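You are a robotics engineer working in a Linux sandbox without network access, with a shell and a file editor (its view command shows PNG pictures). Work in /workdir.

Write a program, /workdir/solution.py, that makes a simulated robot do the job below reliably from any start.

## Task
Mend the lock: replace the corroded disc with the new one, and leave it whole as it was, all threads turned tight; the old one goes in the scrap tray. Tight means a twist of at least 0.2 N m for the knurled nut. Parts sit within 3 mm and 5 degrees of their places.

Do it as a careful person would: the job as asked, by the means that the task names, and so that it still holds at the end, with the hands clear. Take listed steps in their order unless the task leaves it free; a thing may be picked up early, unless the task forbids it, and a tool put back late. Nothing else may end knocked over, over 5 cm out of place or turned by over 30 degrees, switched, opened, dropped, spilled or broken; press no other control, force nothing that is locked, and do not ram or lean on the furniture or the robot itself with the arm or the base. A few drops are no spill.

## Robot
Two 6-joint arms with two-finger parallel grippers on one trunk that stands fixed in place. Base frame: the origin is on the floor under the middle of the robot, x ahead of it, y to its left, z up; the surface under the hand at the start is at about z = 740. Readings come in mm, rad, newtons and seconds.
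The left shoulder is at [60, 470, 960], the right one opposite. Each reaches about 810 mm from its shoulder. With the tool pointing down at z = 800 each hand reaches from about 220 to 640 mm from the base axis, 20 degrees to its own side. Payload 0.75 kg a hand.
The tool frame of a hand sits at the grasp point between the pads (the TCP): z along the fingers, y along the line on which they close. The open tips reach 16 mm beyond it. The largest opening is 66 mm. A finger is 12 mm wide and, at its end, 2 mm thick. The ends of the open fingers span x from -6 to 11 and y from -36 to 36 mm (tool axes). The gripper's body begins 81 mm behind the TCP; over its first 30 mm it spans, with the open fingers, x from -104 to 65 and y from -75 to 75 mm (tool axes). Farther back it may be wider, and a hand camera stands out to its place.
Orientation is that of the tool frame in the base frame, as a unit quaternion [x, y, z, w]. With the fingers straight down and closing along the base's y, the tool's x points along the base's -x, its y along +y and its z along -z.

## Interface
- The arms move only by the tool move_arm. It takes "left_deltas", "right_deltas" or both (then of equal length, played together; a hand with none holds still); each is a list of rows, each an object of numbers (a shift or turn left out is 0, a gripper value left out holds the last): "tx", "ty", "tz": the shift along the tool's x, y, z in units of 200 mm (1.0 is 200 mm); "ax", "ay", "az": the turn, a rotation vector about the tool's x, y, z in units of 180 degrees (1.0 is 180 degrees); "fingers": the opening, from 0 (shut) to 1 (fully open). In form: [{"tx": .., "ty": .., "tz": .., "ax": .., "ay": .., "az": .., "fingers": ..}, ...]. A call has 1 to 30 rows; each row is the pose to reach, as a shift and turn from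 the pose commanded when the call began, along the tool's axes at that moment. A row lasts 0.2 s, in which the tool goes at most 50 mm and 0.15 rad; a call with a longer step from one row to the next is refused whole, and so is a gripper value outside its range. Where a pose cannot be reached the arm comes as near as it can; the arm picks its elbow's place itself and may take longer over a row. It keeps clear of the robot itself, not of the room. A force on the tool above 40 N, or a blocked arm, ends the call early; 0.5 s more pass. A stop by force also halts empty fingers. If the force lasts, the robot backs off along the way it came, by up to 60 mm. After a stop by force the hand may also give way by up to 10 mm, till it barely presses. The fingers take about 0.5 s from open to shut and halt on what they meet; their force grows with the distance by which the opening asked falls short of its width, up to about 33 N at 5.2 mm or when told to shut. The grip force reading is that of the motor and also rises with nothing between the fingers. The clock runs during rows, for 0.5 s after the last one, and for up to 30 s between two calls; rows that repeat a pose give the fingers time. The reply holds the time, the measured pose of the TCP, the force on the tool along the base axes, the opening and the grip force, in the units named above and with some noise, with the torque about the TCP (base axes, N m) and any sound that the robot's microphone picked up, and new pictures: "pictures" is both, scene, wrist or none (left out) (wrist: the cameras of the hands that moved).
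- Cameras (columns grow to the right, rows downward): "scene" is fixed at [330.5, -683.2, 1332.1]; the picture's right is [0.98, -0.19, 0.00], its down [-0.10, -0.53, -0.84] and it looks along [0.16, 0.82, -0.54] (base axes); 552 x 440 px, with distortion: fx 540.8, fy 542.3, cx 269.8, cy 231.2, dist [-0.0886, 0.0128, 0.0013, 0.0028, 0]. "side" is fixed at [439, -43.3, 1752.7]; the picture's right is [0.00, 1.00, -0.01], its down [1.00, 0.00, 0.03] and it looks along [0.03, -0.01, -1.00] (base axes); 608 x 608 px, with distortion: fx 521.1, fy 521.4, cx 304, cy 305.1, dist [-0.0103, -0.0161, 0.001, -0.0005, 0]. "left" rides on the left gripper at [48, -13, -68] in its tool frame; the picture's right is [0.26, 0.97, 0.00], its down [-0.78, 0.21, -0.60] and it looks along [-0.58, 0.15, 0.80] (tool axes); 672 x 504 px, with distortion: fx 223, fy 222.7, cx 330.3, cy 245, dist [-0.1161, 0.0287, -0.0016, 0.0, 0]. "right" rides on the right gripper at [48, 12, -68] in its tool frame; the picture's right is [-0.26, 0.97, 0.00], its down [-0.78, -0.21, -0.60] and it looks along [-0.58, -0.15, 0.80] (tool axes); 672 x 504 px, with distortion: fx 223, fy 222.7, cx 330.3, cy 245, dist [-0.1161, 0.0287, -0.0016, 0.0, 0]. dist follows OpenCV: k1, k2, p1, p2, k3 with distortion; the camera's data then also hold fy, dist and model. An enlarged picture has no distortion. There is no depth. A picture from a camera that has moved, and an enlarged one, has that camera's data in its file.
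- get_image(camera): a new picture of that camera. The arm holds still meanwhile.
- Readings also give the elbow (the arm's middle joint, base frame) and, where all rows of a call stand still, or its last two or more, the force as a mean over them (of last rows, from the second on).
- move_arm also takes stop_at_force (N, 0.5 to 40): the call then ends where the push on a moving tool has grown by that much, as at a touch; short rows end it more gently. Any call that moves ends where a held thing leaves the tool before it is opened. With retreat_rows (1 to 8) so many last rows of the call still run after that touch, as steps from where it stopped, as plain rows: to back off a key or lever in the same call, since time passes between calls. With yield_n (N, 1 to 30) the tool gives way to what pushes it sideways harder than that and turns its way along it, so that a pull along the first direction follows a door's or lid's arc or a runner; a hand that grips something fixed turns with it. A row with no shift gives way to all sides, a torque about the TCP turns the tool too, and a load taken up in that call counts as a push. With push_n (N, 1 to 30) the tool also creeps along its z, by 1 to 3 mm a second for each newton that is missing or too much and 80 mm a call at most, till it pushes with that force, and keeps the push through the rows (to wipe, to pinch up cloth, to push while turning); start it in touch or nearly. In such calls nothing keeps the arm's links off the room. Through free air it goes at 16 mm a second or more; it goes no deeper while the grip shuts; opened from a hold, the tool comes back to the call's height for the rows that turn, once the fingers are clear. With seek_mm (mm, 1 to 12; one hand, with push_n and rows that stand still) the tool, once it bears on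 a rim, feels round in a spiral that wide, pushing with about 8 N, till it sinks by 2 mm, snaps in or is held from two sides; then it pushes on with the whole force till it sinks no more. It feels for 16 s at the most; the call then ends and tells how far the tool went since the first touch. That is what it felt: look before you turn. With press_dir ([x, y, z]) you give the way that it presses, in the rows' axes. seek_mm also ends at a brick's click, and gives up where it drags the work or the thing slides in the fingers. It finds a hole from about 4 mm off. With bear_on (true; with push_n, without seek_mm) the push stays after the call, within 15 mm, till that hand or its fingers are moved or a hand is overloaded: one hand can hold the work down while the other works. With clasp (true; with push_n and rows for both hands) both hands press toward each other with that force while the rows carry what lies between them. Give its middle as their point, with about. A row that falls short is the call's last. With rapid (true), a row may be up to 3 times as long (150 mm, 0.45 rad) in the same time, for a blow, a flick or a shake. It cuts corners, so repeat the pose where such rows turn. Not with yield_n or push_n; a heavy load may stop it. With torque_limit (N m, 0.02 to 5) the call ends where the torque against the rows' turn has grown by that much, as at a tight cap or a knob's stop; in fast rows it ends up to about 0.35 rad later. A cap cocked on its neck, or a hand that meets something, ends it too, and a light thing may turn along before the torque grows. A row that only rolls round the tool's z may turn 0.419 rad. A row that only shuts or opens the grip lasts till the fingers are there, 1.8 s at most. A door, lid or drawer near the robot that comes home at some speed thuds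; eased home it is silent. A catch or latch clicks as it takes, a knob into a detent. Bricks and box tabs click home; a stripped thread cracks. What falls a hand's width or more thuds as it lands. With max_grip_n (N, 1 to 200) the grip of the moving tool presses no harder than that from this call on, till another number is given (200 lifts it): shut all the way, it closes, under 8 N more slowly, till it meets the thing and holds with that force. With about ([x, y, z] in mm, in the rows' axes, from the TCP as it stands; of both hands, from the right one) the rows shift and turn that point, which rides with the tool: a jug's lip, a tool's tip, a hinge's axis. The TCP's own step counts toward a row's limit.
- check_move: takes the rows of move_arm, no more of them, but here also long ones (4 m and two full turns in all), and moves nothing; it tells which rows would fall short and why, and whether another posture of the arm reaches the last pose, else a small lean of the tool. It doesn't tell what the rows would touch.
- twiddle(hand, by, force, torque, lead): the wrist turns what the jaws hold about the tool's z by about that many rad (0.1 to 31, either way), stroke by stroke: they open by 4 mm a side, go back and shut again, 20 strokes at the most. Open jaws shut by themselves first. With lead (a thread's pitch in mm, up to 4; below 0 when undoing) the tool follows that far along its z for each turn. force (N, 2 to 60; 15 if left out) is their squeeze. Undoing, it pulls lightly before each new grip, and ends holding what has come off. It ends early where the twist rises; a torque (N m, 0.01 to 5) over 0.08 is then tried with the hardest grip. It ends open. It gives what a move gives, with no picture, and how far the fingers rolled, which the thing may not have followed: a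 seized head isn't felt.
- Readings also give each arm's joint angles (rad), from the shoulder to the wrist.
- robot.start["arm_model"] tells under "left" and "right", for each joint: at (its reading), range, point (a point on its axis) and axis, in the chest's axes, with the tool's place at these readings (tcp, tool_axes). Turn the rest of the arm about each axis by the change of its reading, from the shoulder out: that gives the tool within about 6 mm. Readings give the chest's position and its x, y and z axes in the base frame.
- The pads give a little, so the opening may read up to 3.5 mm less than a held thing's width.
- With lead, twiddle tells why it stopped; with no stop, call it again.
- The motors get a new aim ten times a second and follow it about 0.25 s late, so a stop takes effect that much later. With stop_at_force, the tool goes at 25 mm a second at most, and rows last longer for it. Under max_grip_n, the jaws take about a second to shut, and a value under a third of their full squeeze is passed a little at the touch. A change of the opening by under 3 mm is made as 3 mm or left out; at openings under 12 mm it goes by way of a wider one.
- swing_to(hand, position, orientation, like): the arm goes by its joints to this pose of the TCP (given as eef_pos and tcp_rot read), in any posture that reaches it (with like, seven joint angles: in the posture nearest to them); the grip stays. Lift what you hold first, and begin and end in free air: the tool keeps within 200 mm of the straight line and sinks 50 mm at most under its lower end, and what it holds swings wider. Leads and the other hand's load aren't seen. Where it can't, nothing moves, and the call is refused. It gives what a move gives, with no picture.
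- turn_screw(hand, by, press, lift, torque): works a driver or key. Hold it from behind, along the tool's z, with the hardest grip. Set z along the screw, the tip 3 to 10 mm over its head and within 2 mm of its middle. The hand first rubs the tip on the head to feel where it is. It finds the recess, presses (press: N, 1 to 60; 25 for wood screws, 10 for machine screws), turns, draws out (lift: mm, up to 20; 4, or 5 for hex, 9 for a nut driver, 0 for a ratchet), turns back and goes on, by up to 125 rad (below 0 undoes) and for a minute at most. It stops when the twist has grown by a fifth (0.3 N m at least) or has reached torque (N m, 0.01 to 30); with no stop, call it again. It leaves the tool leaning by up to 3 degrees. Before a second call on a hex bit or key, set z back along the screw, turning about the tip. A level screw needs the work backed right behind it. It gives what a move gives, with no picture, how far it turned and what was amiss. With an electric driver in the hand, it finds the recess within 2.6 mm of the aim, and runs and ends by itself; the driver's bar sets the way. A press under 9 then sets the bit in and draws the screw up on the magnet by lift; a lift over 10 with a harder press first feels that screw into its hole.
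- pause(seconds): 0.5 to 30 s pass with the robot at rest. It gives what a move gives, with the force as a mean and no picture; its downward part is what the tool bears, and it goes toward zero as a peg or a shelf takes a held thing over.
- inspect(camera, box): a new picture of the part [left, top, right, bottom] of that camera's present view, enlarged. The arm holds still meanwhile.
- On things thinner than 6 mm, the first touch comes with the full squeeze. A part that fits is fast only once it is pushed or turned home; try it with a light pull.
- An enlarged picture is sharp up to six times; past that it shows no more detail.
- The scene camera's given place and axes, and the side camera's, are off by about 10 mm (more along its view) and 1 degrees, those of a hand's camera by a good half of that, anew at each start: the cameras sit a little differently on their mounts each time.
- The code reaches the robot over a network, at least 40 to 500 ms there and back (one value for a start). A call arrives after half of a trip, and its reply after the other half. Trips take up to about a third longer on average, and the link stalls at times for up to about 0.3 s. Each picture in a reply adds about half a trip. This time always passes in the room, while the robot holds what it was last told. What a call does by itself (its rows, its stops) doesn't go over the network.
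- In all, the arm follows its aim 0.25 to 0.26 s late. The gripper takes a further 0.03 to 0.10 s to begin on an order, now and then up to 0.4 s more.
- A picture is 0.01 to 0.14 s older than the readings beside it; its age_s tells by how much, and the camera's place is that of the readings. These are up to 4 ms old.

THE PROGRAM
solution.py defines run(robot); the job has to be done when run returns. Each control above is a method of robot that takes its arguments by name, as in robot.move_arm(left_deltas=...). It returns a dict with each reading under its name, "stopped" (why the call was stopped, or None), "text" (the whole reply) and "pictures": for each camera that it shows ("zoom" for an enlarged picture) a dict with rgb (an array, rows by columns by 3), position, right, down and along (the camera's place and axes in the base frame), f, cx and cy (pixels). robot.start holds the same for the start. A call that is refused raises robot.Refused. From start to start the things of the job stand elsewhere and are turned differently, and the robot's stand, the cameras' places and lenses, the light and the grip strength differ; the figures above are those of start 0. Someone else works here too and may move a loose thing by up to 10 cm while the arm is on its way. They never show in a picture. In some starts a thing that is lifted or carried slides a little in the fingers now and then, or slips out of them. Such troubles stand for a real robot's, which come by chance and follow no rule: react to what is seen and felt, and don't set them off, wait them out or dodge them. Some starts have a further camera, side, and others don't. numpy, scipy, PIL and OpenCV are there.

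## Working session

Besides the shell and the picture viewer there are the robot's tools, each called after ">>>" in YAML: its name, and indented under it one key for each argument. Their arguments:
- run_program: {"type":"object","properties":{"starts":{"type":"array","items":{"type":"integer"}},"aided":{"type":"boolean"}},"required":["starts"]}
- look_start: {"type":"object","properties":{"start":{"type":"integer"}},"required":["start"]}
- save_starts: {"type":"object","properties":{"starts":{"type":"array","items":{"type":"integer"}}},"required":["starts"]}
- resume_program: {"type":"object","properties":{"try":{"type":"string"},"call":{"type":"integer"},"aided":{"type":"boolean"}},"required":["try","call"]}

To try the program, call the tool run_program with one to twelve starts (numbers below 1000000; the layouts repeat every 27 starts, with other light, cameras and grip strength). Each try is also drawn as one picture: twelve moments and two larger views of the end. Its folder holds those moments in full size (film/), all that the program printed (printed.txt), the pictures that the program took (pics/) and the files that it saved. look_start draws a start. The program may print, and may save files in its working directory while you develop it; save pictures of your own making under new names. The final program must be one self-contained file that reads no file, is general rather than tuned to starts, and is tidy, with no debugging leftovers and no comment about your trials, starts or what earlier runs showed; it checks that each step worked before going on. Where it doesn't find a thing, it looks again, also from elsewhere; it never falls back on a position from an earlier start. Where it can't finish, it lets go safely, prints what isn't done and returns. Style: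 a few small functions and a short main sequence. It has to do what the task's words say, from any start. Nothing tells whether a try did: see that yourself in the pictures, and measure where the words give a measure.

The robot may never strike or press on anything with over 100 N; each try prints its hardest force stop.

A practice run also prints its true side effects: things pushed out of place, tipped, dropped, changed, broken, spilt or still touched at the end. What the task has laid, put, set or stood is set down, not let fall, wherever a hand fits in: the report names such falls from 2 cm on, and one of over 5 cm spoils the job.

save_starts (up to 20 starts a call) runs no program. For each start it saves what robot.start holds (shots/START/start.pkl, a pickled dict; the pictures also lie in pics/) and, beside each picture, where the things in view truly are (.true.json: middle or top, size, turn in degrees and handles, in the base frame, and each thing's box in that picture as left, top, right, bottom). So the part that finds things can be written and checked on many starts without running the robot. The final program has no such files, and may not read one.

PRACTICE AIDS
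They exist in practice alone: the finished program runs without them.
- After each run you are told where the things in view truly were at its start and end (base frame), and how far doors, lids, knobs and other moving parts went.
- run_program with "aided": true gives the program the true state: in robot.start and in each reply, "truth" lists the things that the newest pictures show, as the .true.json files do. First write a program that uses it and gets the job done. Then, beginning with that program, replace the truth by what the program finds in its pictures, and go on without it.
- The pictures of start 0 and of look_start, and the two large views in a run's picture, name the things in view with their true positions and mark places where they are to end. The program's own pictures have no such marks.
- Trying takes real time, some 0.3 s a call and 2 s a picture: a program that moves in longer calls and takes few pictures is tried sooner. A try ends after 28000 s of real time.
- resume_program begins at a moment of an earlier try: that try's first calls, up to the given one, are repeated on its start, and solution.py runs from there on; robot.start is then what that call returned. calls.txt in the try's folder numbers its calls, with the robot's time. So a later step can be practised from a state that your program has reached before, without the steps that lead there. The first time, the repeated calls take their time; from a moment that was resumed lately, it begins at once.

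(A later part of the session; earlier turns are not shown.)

>>> run_program:
  starts: [0]
  aided: true

```text
start 0: the program ran to its end; ended at 4 s after 8 calls; force stops 0; side effects: none; picture: runs/003_start0/film.png
truly, at the start (base frame, mm): disc middle [322.0, 194.0, 746.0], turned -169.0 degrees; lock cover middle [467.0, 22.0, 781.0], turned -90.0 degrees; knurled nut middle [467.0, -52.0, 797.0], turned -90.0 degrees; lock knob middle [467.0, 95.0, 799.0], turned -90.0 degrees; lock knob middle [467.0, 49.0, 799.0], turned -90.0 degrees; lock knob middle [467.0, 3.0, 799.0], turned -90.0 degrees; scrap top [553.0, 272.0, 744.0], turned -88.0 degrees; scrap tray middle [553.0, 272.0, 751.0], turned -88.0 degrees; leaflet middle [678.0, -100.0, 873.0], turned -75.0 degrees
truly, at the end (base frame, mm): disc middle [322.0, 194.0, 746.0], turned -169.0 degrees; lock cover middle [467.0, 22.0, 781.0], turned -90.0 degrees; knurled nut middle [467.0, -52.0, 797.0], turned -90.0 degrees; lock knob middle [467.0, 95.0, 799.0], turned -90.0 degrees; lock knob middle [467.0, 49.0, 799.0], turned -90.0 degrees; lock knob middle [467.0, 3.0, 799.0], turned -90.0 degrees; scrap top [553.0, 272.0, 744.0], turned -88.0 degrees; scrap tray middle [553.0, 272.0, 751.0], turned -88.0 degrees; leaflet middle [678.0, -100.0, 873.0], turned -75.0 degrees
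1.35 times; it has an f, cx and cy of its own
{'position': array([ 330.5, -683.2, 1332.1]), 'right': array([ 0.9814, -0.1922,  0.    ]), 'down': array([-0.1042, -0.5321, -0.8403]), 'along': array([ 0.1615,  0.8246, -0.5422]), 'f': 1833.0, 'cx': -23.3, 'cy': 38.0, 'age_s': 0.098}
[{'name': 'disc', 'centre': [322.0, 194.0, 746.0], 'size': [30.0, 30.0, 12.0], 'yaw': -169.0, 'tilt': 0, 'foot_top_z': [740.0, 751.0]}, {'name': 'lock cover', 'centre': [467.0, 22.0, 781.0], 'size': [208.0, 54.0, 18.0], 'yaw': -90.0, 'tilt': 0, 'foot_top_z': [772.0, 790.0]}, {'name': 'knurled nut', 'centre': [467.0, -52.0, 797.0], 'size': [28.0, 28.0, 14.0], 'yaw': -90.0, 'tilt': 0, 'foot_top_z': [790.0, 804.0]}, {'name': 'lock knob', 'centre': [467.0, 95.0, 799.0], 'size': [25.0, 25.0, 17.0], 'yaw': -90.0, 'tilt': 0, 'foot_top_z': [791.0, 808.0]}, {'name': 'lock knob', 'centre': [467.0, 49.0, 799.0], 'size': [25.0, 25.0, 17.0], 'yaw': -90.0, 'tilt': 0, 'foot_top_z': [791.0, 808.0]}, {'name': 'lock knob', 'centre': [467.0, 3.0, 799.0], 'size': [25.0, 25.0, 17.0], 'yaw': -90.0, 'tilt': 0, 'foot_top_z': [791.0, 808.0]}, {'name': 'scrap', 'top': [553.0, 272.0, 744.0], 'size': [114.0, 84.0], 'yaw': -88.0}, {'name': 'scrap tray', 'centre': [553.0, 272.0, 751.0], 'size': [120.0, 90.0, 22.0], 'yaw': -88.0, 'tilt': 0, 'foot_top_z': [740.0, 762.0]}, {'name': 'leaflet', 'centre': [678.0, -100.0, 873.0], 'size': [420.0, 193.0, 265.0], 'yaw': -75.0, 'tilt': 0, 'foot_top_z': [740.0, 1005.0]}]
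['Refused', 'start']
```

View /workdir/v/m1.png

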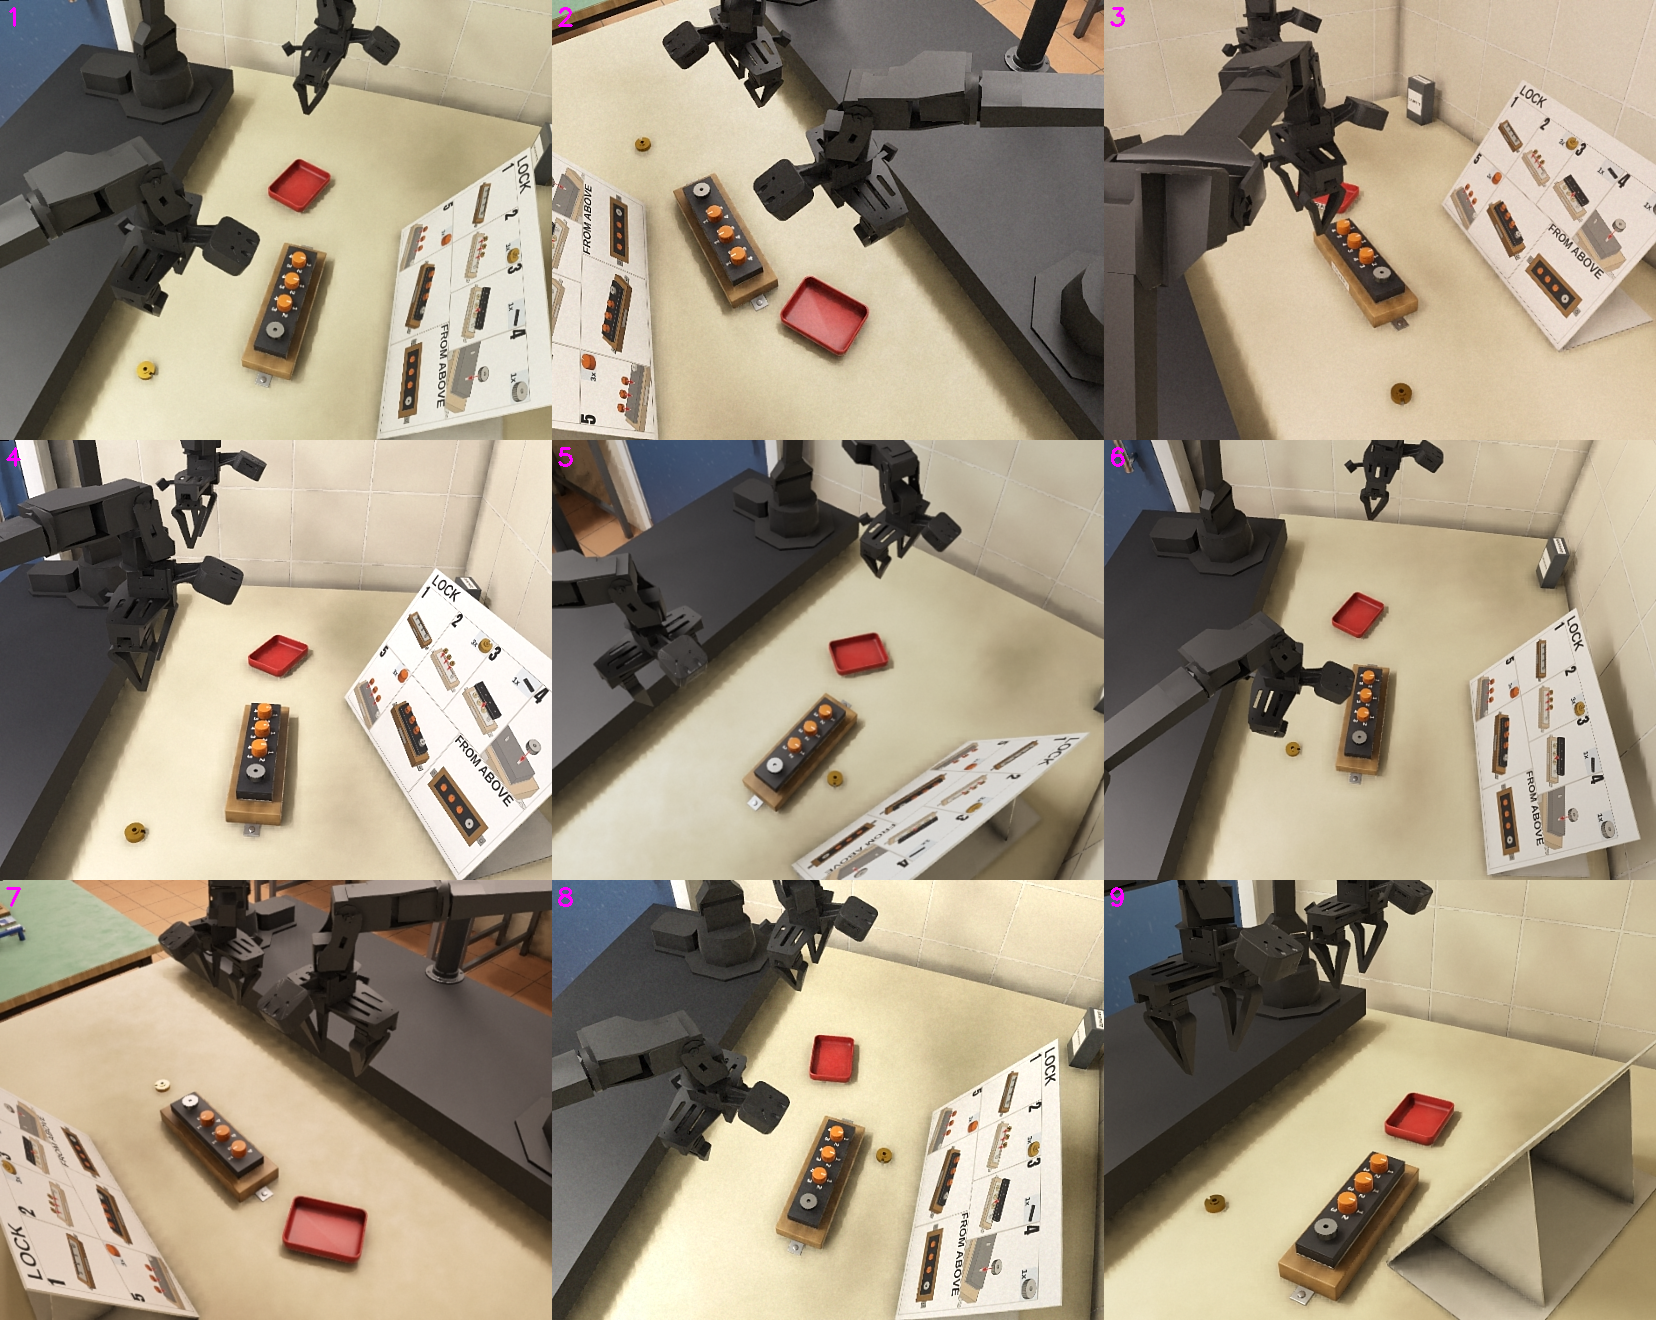

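```bash
cd /workdir; ls -R runs | head -60; cat runs/003_start0/printed.txt | head -30; cat runs/003_start0/calls.txt
```

```text
runs:
003_start0

runs/003_start0:
calls.txt
film
film.png
pics
printed.txt
solution.py

runs/003_start0/film:
00_0s.png
01_0s.png
02_0s.png
03_0s.png
04_0s.png
05_0s.png
06_4s.png
07_4s.png
08_4s.png
09_4s.png
10_4s.png
11_4s.png

runs/003_start0/pics:
000_left.json
000_left.png
000_right.json
000_right.png
000_scene.json
000_scene.png
000_side.json
000_side.png
001_zoom.json
001_zoom.png
002_zoom.json
002_zoom.png
003_zoom.json
003_zoom.png
004_zoom.json
004_zoom.png
005_zoom.json
005_zoom.png
006_zoom.json
006_zoom.png
007_zoom.json
007_zoom.png
008_zoom.json
008_zoom.png
1.35 times; it has an f, cx and cy of its own
{'position': array([ 330.5, -683.2, 1332.1]), 'right': array([ 0.9814, -0.1922,  0.    ]), 'down': array([-0.1042, -0.5321, -0.8403]), 'along': array([ 0.1615,  0.8246, -0.5422]), 'f': 1833.0, 'cx': -23.3, 'cy': 38.0, 'age_s': 0.098}
[{'name': 'disc', 'centre': [322.0, 194.0, 746.0], 'size': [30.0, 30.0, 12.0], 'yaw': -169.0, 'tilt': 0, 'foot_top_z': [740.0, 751.0]}, {'name': 'lock cover', 'centre': [467.0, 22.0, 781.0], 'size': [208.0, 54.0, 18.0], 'yaw': -90.0, 'tilt': 0, 'foot_top_z': [772.0, 790.0]}, {'name': 'knurled nut', 'centre': [467.0, -52.0, 797.0], 'size': [28.0, 28.0, 14.0], 'yaw': -90.0, 'tilt': 0, 'foot_top_z': [790.0, 804.0]}, {'name': 'lock knob', 'centre': [467.0, 95.0, 799.0], 'size': [25.0, 25.0, 17.0], 'yaw': -90.0, 'tilt': 0, 'foot_top_z': [791.0, 808.0]}, {'name': 'lock knob', 'centre': [467.0, 49.0, 799.0], 'size': [25.0, 25.0, 17.0], 'yaw': -90.0, 'tilt': 0, 'foot_top_z': [791.0, 808.0]}, {'name': 'lock knob', 'centre': [467.0, 3.0, 799.0], 'size': [25.0, 25.0, 17.0], 'yaw': -90.0, 'tilt': 0, 'foot_top_z':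 [791.0, 808.0]}, {'name': 'scrap', 'top': [553.0, 272.0, 744.0], 'size': [114.0, 84.0], 'yaw': -88.0}, {'name': 'scrap tray', 'centre': [553.0, 272.0, 751.0], 'size': [120.0, 90.0, 22.0], 'yaw': -88.0, 'tilt': 0, 'foot_top_z': [740.0, 762.0]}, {'name': 'leaflet', 'centre': [678.0, -100.0, 873.0], 'size': [420.0, 193.0, 265.0], 'yaw': -75.0, 'tilt': 0, 'foot_top_z': [740.0, 1005.0]}]
['Refused', 'start']
1 0.2 s inspect
2 0.7 s inspect
3 1.1 s inspect
4 1.5 s inspect
5 1.9 s inspect
6 2.4 s inspect
7 2.8 s inspect
8 3.4 s inspect
```

View /workdir/runs/003_start0/pics/001_zoom.png

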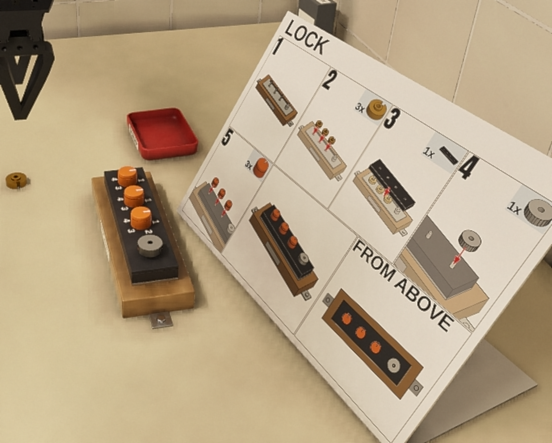

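View /workdir/runs/003_start0/pics/003_zoom.png

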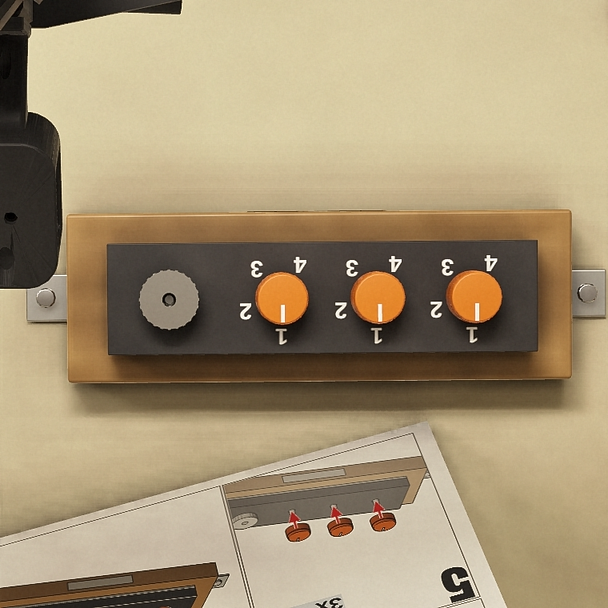

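View /workdir/runs/003_start0/pics/004_zoom.png

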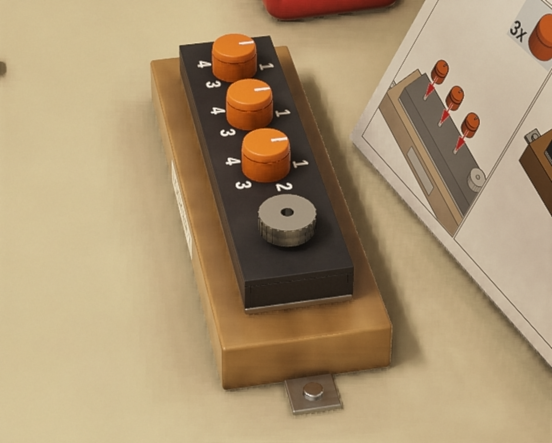

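View /workdir/runs/003_start0/pics/005_zoom.png

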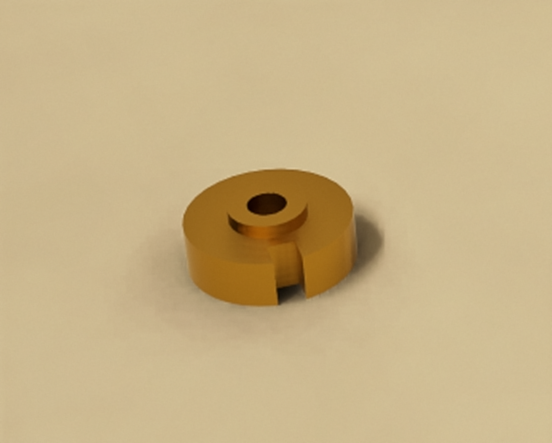

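View /workdir/runs/003_start0/pics/006_zoom.png

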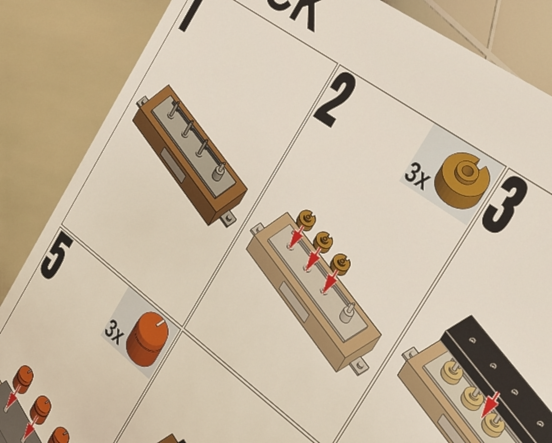

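```bash
cd /workdir; cat > solution.py <<'E'
import numpy as np
def run(robot):
    for b in ([345,165,390,215],[372,200,425,255],[415,225,475,295],[455,255,552,350],[298,240,345,310],[345,262,405,340],[395,320,480,415],[420,180,460,215],[225,270,265,315]):
        robot.inspect(camera='scene',box=b)
    robot.inspect(camera='left',box=[150,130,320,230])
    robot.inspect(camera='right',box=[340,130,510,240])
    robot.inspect(camera='left',box=[335,100,375,135])
    robot.inspect(camera='side',box=[413,205,453,240])
E
cat > mm.py <<'E'
import sys,numpy as np,cv2
out=sys.argv[1]; n=int(sys.argv[2]); w=int(sys.argv[3])
ims=[]
for f in sys.argv[4:]:
    im=cv2.imread(f); h=int(w*0.78)
    s=min(w/im.shape[1],h/im.shape[0]); im=cv2.resize(im,None,fx=s,fy=s,interpolation=cv2.INTER_AREA if s<1 else cv2.INTER_CUBIC)
    c=np.zeros((h,w,3),np.uint8); c[:im.shape[0],:im.shape[1]]=im[:h,:w]
    cv2.putText(c,f.split('/')[-1][:-4],(5,18),0,0.55,(255,0,255),2); ims.append(c)
while len(ims)%n: ims.append(np.zeros_like(ims[0]))
cv2.imwrite(out,np.vstack([np.hstack(ims[i:i+n]) for i in range(0,len(ims),n)]))
E
```

```text
(no output)
```

>>> run_program:
  starts: [0]
  aided: true

```text
start 0: the program ran to its end; ended at 6 s after 13 calls; force stops 0; side effects: none; picture: runs/004_start0/film.png
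truly, at the start (base frame, mm): disc middle [322.0, 194.0, 746.0], turned -169.0 degrees; lock cover middle [467.0, 22.0, 781.0], turned -90.0 degrees; knurled nut middle [467.0, -52.0, 797.0], turned -90.0 degrees; lock knob middle [467.0, 95.0, 799.0], turned -90.0 degrees; lock knob middle [467.0, 49.0, 799.0], turned -90.0 degrees; lock knob middle [467.0, 3.0, 799.0], turned -90.0 degrees; scrap top [553.0, 272.0, 744.0], turned -88.0 degrees; scrap tray middle [553.0, 272.0, 751.0], turned -88.0 degrees; leaflet middle [678.0, -100.0, 873.0], turned -75.0 degrees
truly, at the end (base frame, mm): disc middle [322.0, 194.0, 746.0], turned -169.0 degrees; lock cover middle [467.0, 22.0, 781.0], turned -90.0 degrees; knurled nut middle [467.0, -52.0, 797.0], turned -90.0 degrees; lock knob middle [467.0, 95.0, 799.0], turned -90.0 degrees; lock knob middle [467.0, 49.0, 799.0], turned -90.0 degrees; lock knob middle [467.0, 3.0, 799.0], turned -90.0 degrees; scrap top [553.0, 272.0, 744.0], turned -88.0 degrees; scrap tray middle [553.0, 272.0, 751.0], turned -88.0 degrees; leaflet middle [678.0, -100.0, 873.0], turned -75.0 degrees
```

```bash
cd /workdir; python3 mm.py v/a.png 3 552 runs/004_start0/pics/00[1-9]_zoom.png; python3 mm.py v/b.png 2 672 runs/004_start0/pics/01[0-3]_zoom.png
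```

```text
(no output)
```

View /workdir/v/a.png

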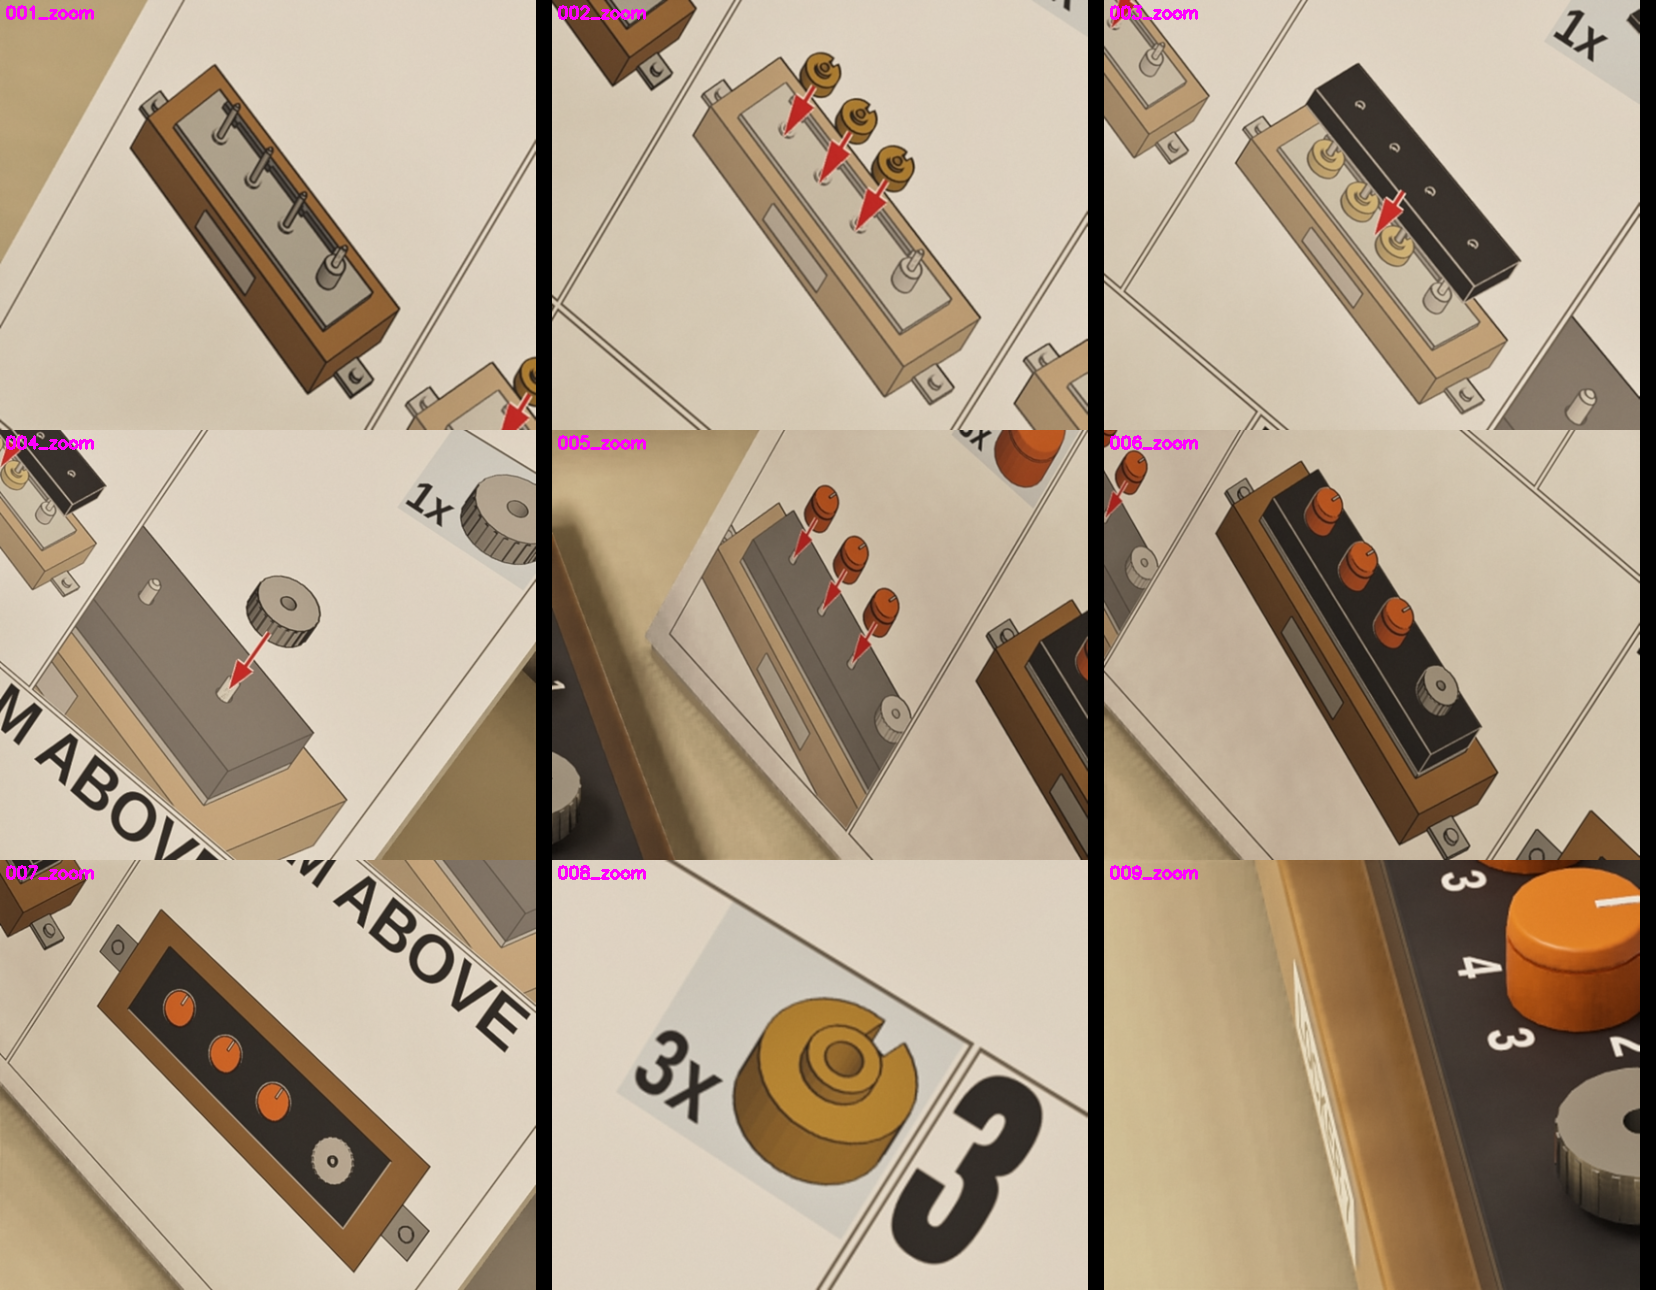

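View /workdir/v/b.png

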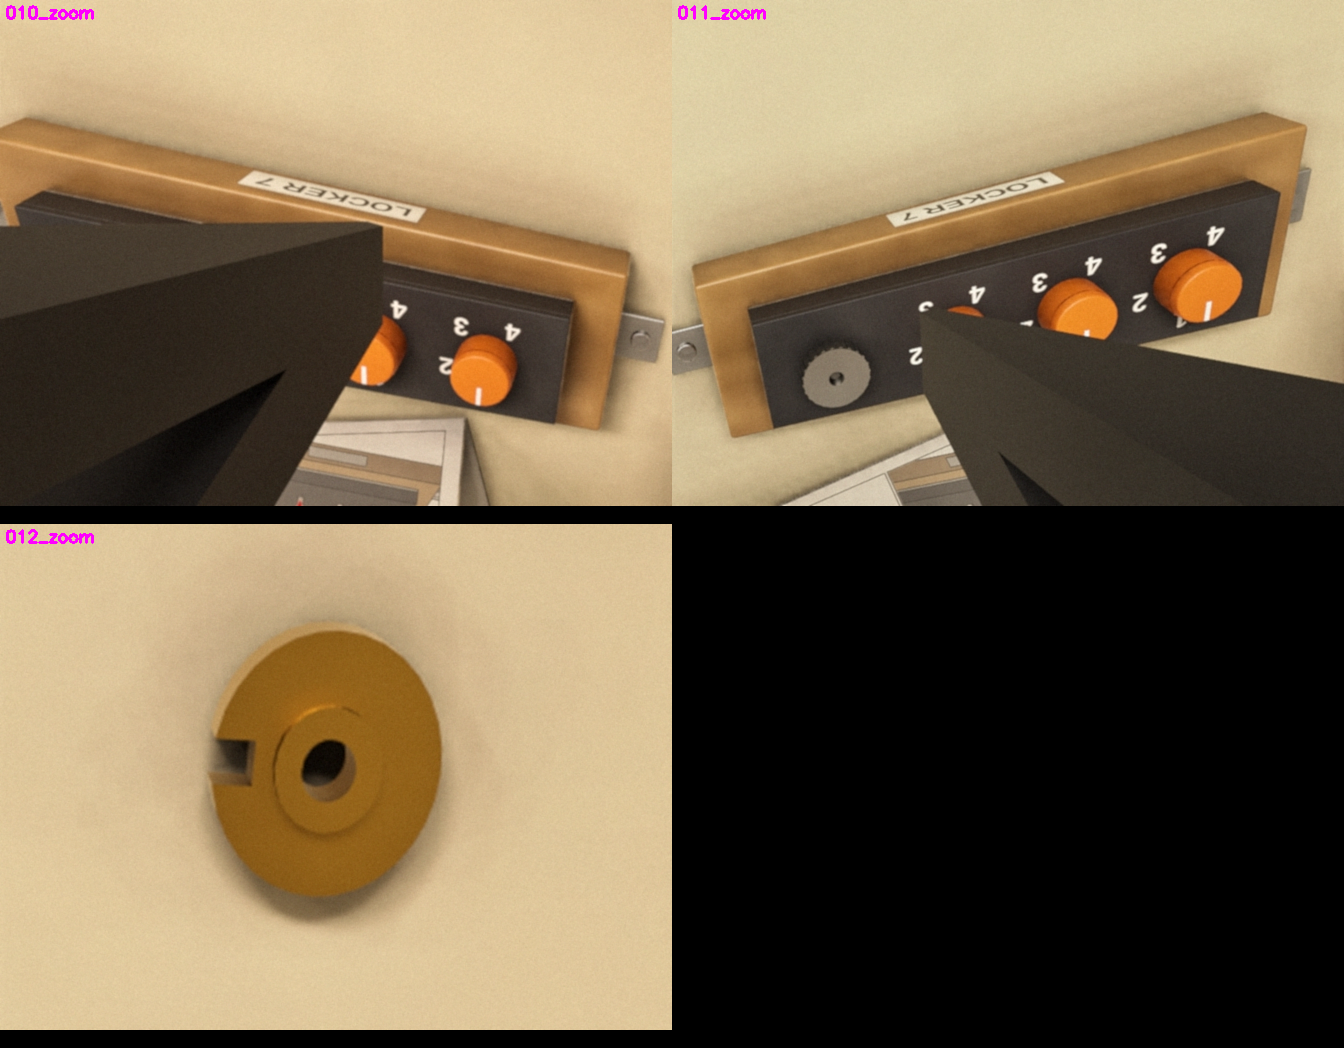

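```bash
cd /workdir; mkdir -p src; cat > src/exp_base.py <<'E'
import numpy as np, pickle
from scipy.spatial.transform import Rotation as Rot
np.set_printoptions(precision=2, suppress=True, linewidth=160)
LOG=[]
def tool_rot(az, lean):
    return (Rot.from_euler('z',az,degrees=True)*Rot.from_euler('y',-lean,degrees=True)).as_matrix()@np.diag([-1.,1,-1])
class Arm:
    def __init__(s,robot,side):
        s.robot,s.side=robot,side; s.take(robot.start); s.cp,s.cR=s.p.copy(),s.R.copy(); s.fing=None
    def take(s,r,tag=''):
        s.r=r; s.p=np.array(r[s.side+'_eef_pos']); s.R=Rot.from_quat(r[s.side+'_tcp_rot']).as_matrix()
        s.q=np.array(r[s.side+'_joint angles']); s.F=np.array(r[s.side+'_force']); s.T=np.array(r[s.side+'_torque']); s.w=r[s.side+'_grip_width']
        LOG.append(dict(tag=tag,side=s.side,cp=getattr(s,'cp',None),cR=getattr(s,'cR',None),r={k:v for k,v in r.items() if k!='pictures'}))
    def show(s,tag=''):
        print(tag,s.side,'t',s.r['time'],'p',s.p,'p-c',s.p-s.cp,'rot-c',Rot.from_matrix(s.R@s.cR.T).as_rotvec(degrees=True),'F',s.F,'T',s.T,'w',s.w,s.r[s.side+'_grip_force'],'q',np.round(s.q,3).tolist(),s.r['stopped'] or '')
    def go(s,p=None,R=None,fingers=None,step=25,hold=0,tag='',quiet=False,**kw):
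        p=s.cp if p is None else np.array(p,float); R=s.cR if R is None else R
        d=s.cR.T@(p-s.cp); a=Rot.from_matrix(s.cR.T@R).as_rotvec()
        n=int(max(1,np.ceil(np.linalg.norm(d)/step),np.ceil(np.linalg.norm(a)/0.1)))
        rows=[]
        for i in list(range(1,n+1))+[n]*hold:
            f=i/n; row=dict(zip(('tx','ty','tz','ax','ay','az'),[float(x) for x in (*(d*f/200),*(a*f/np.pi))]))
            if fingers is not None: row['fingers']=fingers
            rows.append(row)
        r=s.robot.move_arm(**{s.side+'_deltas':rows},**kw)
        s.cp,s.cR=p.copy(),R.copy(); s.take(r,tag)
        if not quiet: s.show(tag)
        return r
    def settle(s,p,R,n=3,**kw):
        for i in range(n):
            s.go(s.cp+np.array(p)-s.p,R@s.R.T@s.cR,**kw)
    def pic(s,box=None,cam=None):
        cam=cam or s.side
        r=s.robot.get_image(camera=cam) if box is None else s.robot.inspect(camera=cam,box=box)
        LOG.append(dict(tag='pic',side=s.side,cam=cam,box=box,r={k:v for k,v in r.items() if k!='pictures'}))
        return r
def dump(): pickle.dump(LOG,open('log.pkl','wb'))
E
cat > src/e1.py <<'E'
def run(robot):
    L,Rr=Arm(robot,'left'),Arm(robot,'right')
    Rr.go([330,-250,1000],tool_rot(40,0))
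    R=tool_rot(-46,12); p=np.array([467,49,900.])
    r=L.go(p,R); print(r['text'])
    L.go(hold=3)
    L.settle(p,R,5)
    r=L.pic(); print(r['text']); print(r.keys())
    r=L.pic([200,120,480,330]); print(r['text']); print(r.keys())
    for ax in range(3):
        print('axis',ax)
        for k in [1]*8+[-1]*12+[1]*4:
            d=np.zeros(3); d[ax]=k
            L.go(L.cp+d,quiet=True); print(k,L.p-p,L.cp-p,Rot.from_matrix(L.R@R.T).as_rotvec(degrees=True),L.F)
    p=np.array([467,49,850.])
    L.go(L.cp+[0,0,-50]); L.settle(p,R,3)
    L.pic(); L.pic([200,120,480,330]); L.pic([280,190,392,274])
    L.pic([260,260,420,340],'side'); L.pic([160,150,330,330],'scene')
    dump()
E
cat src/exp_base.py src/e1.py > solution.py
```

```text
(no output)
```

>>> run_program:
  starts: [0]
  aided: true

```text
start 0: the program ran to its end; ended at 91 s after 91 calls; force stops 0; side effects: none; picture: runs/005_start0/film.png
truly, at the start (base frame, mm): disc middle [322.0, 194.0, 746.0], turned -169.0 degrees; lock cover middle [467.0, 22.0, 781.0], turned -90.0 degrees; knurled nut middle [467.0, -52.0, 797.0], turned -90.0 degrees; lock knob middle [467.0, 95.0, 799.0], turned -90.0 degrees; lock knob middle [467.0, 49.0, 799.0], turned -90.0 degrees; lock knob middle [467.0, 3.0, 799.0], turned -90.0 degrees; scrap top [553.0, 272.0, 744.0], turned -88.0 degrees; scrap tray middle [553.0, 272.0, 751.0], turned -88.0 degrees; leaflet middle [678.0, -100.0, 873.0], turned -75.0 degrees
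truly, at the end (base frame, mm): disc middle [322.0, 194.0, 746.0], turned -169.0 degrees; lock cover middle [467.0, 22.0, 781.0], turned -90.0 degrees; knurled nut middle [467.0, -52.0, 797.0], turned -90.0 degrees; lock knob middle [467.0, 95.0, 799.0], turned -90.0 degrees; lock knob middle [467.0, 49.0, 799.0], turned -90.0 degrees; lock knob middle [467.0, 3.0, 799.0], turned -90.0 degrees; scrap top [553.0, 272.0, 744.0], turned -88.0 degrees; leaflet middle [678.0, -100.0, 873.0], turned -75.0 degrees; scrap tray middle [553.0, 272.0, 751.0], turned -88.0 degrees
2.8] [0.11 0.37 0.32] [ 2.9 -3.   0.1]
1 [ 0.6 -0.1 -4.2] [ 1.3  1.9 -2.8] [0.25 0.43 0.33] [ 3.7 -3.6  0.8]
axis 2
1 [ 0.6  0.3 -5. ] [ 1.3  1.9 -1.8] [0.3  0.54 0.33] [ 2.5 -2.3  0.9]
1 [ 0.5  0.4 -5.1] [ 1.3  1.9 -0.8] [0.3  0.54 0.33] [-1.1  1.1 -0.9]
1 [ 0.3  0.7 -5.1] [1.3 1.9 0.2] [0.34 0.64 0.32] [-1.9  1.1 -1.2]
1 [-0.3  1.2 -5. ] [1.3 1.9 1.2] [0.49 0.7  0.33] [-3.5  3.1 -1.3]
1 [-0.5  1.6 -4.7] [1.3 1.9 2.2] [0.69 0.88 0.37] [-4.7  4.4 -1.1]
1 [-0.2  1.5 -4.4] [1.3 1.9 3.2] [0.54 0.82 0.37] [-2.3  2.5 -1.8]
1 [-0.5  1.8 -4.2] [1.3 1.9 4.2] [0.69 0.88 0.37] [-3.5  2.3 -1.2]
1 [-0.6  1.9 -3.9] [1.3 1.9 5.2] [0.74 0.99 0.37] [-3.1  2.9 -1.5]
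-1 [-0.3  1.7 -3.2] [1.3 1.9 4.2] [0.69 0.88 0.37] [-4.9  4.8 -2.2]
-1 [-0.2  1.7 -3. ] [1.3 1.9 3.2] [0.54 0.82 0.37] [ 2.3 -1.6  0.9]
-1 [-0.1  1.7 -2.9] [1.3 1.9 2.2] [0.54 0.82 0.37] [-1.2  1.1 -0.9]
-1 [ 0.1  1.4 -2.9] [1.3 1.9 1.2] [0.54 0.81 0.32] [0.4 0.2 0.9]
-1 [ 0.5  1.  -2.8] [1.3 1.9 0.2] [0.34 0.64 0.32] [ 1.6 -2.4  1.8]
-1 [ 1.2  0.5 -2.7] [ 1.3  1.9 -0.8] [0.3  0.54 0.33] [ 3.6 -4.   1.3]
-1 [ 1.3  0.6 -2.9] [ 1.3  1.9 -1.8] [0.3  0.54 0.33] [ 1.8 -1.9  1.4]
-1 [ 1.8  0.  -2.9] [ 1.3  1.9 -2.8] [0.11 0.37 0.32] [ 2.7 -2.5  1.2]
-1 [ 1.9 -0.1 -3.4] [ 1.3  1.9 -3.8] [0.06 0.27 0.33] [ 3.1 -2.7  2.5]
-1 [ 1.4  0.4 -5.2] [ 1.3  1.9 -4.8] [0.11 0.37 0.32] [ 3.2 -3.2  0.8]
-1 [ 1.4  0.3 -5.6] [ 1.3  1.9 -5.8] [0.11 0.37 0.32] [ 2.9 -2.8  1.2]
-1 [ 1.8  0.2 -6.3] [ 1.3  1.9 -6.8] [0.06 0.27 0.33] [ 2.3 -3.4  1.8]
1 [ 0.9  1.  -7.8] [ 1.3  1.9 -5.8] [0.15 0.48 0.32] [ 1.6 -1.   0.2]
1 [ 0.8  1.1 -7.9] [ 1.3  1.9 -4.8] [0.25 0.43 0.33] [-1.3  0.5 -1. ]
1 [ 0.5  1.4 -7.8] [ 1.3  1.9 -3.8] [0.3  0.54 0.33] [-2.7  2.3  0.2]
1 [ 0.6  1.4 -7.7] [ 1.3  1.9 -2.8] [0.3  0.54 0.33] [-2.1  1.  -0.5]
 left t 85.5 p [469.8  48.4 856.3] p-c [ 1.5 -2.5  9.1] rot-c [-0.44 -0.13  0.2 ] F [ 1.5 -1.1  2.3] T [0.05 0.05 0.01] w 65.9 0.0 q [0.799, 0.791, 0.0, 1.04, 0.002, 1.094, 0.002] 
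 left t 86.5 p [467.5  49.5 849. ] p-c [ 2.  -2.   8.1] rot-c [-0.71 -0.35  0.49] F [ 1.9 -2.2  0.8] T [0.03 0.09 0.02] w 65.9 0.0 q [0.801, 0.791, 0.0, 1.065, 0.0, 1.072, 0.002] 
 left t 87.5 p [466.   50.8 846.7] p-c [ 1.  -0.2  4.8] rot-c [-0.31 -0.24  0.5 ] F [-5.   5.6  0.3] T [-0.05 -0.08 -0.01] w 65.9 0.0 q [0.803, 0.794, 0.0, 1.066, -0.003, 1.079, 0.0] 
 left t 88.4 p [466.   49.3 847.4] p-c [0.  0.1 2.2] rot-c [-0.04  0.03  0.07] F [-5.9  6.1 -0.1] T [-0.05 -0.1   0.  ] w 65.9 0.1 q [0.803, 0.799, 0.0, 1.054, 0.002, 1.087, -0.009]
```

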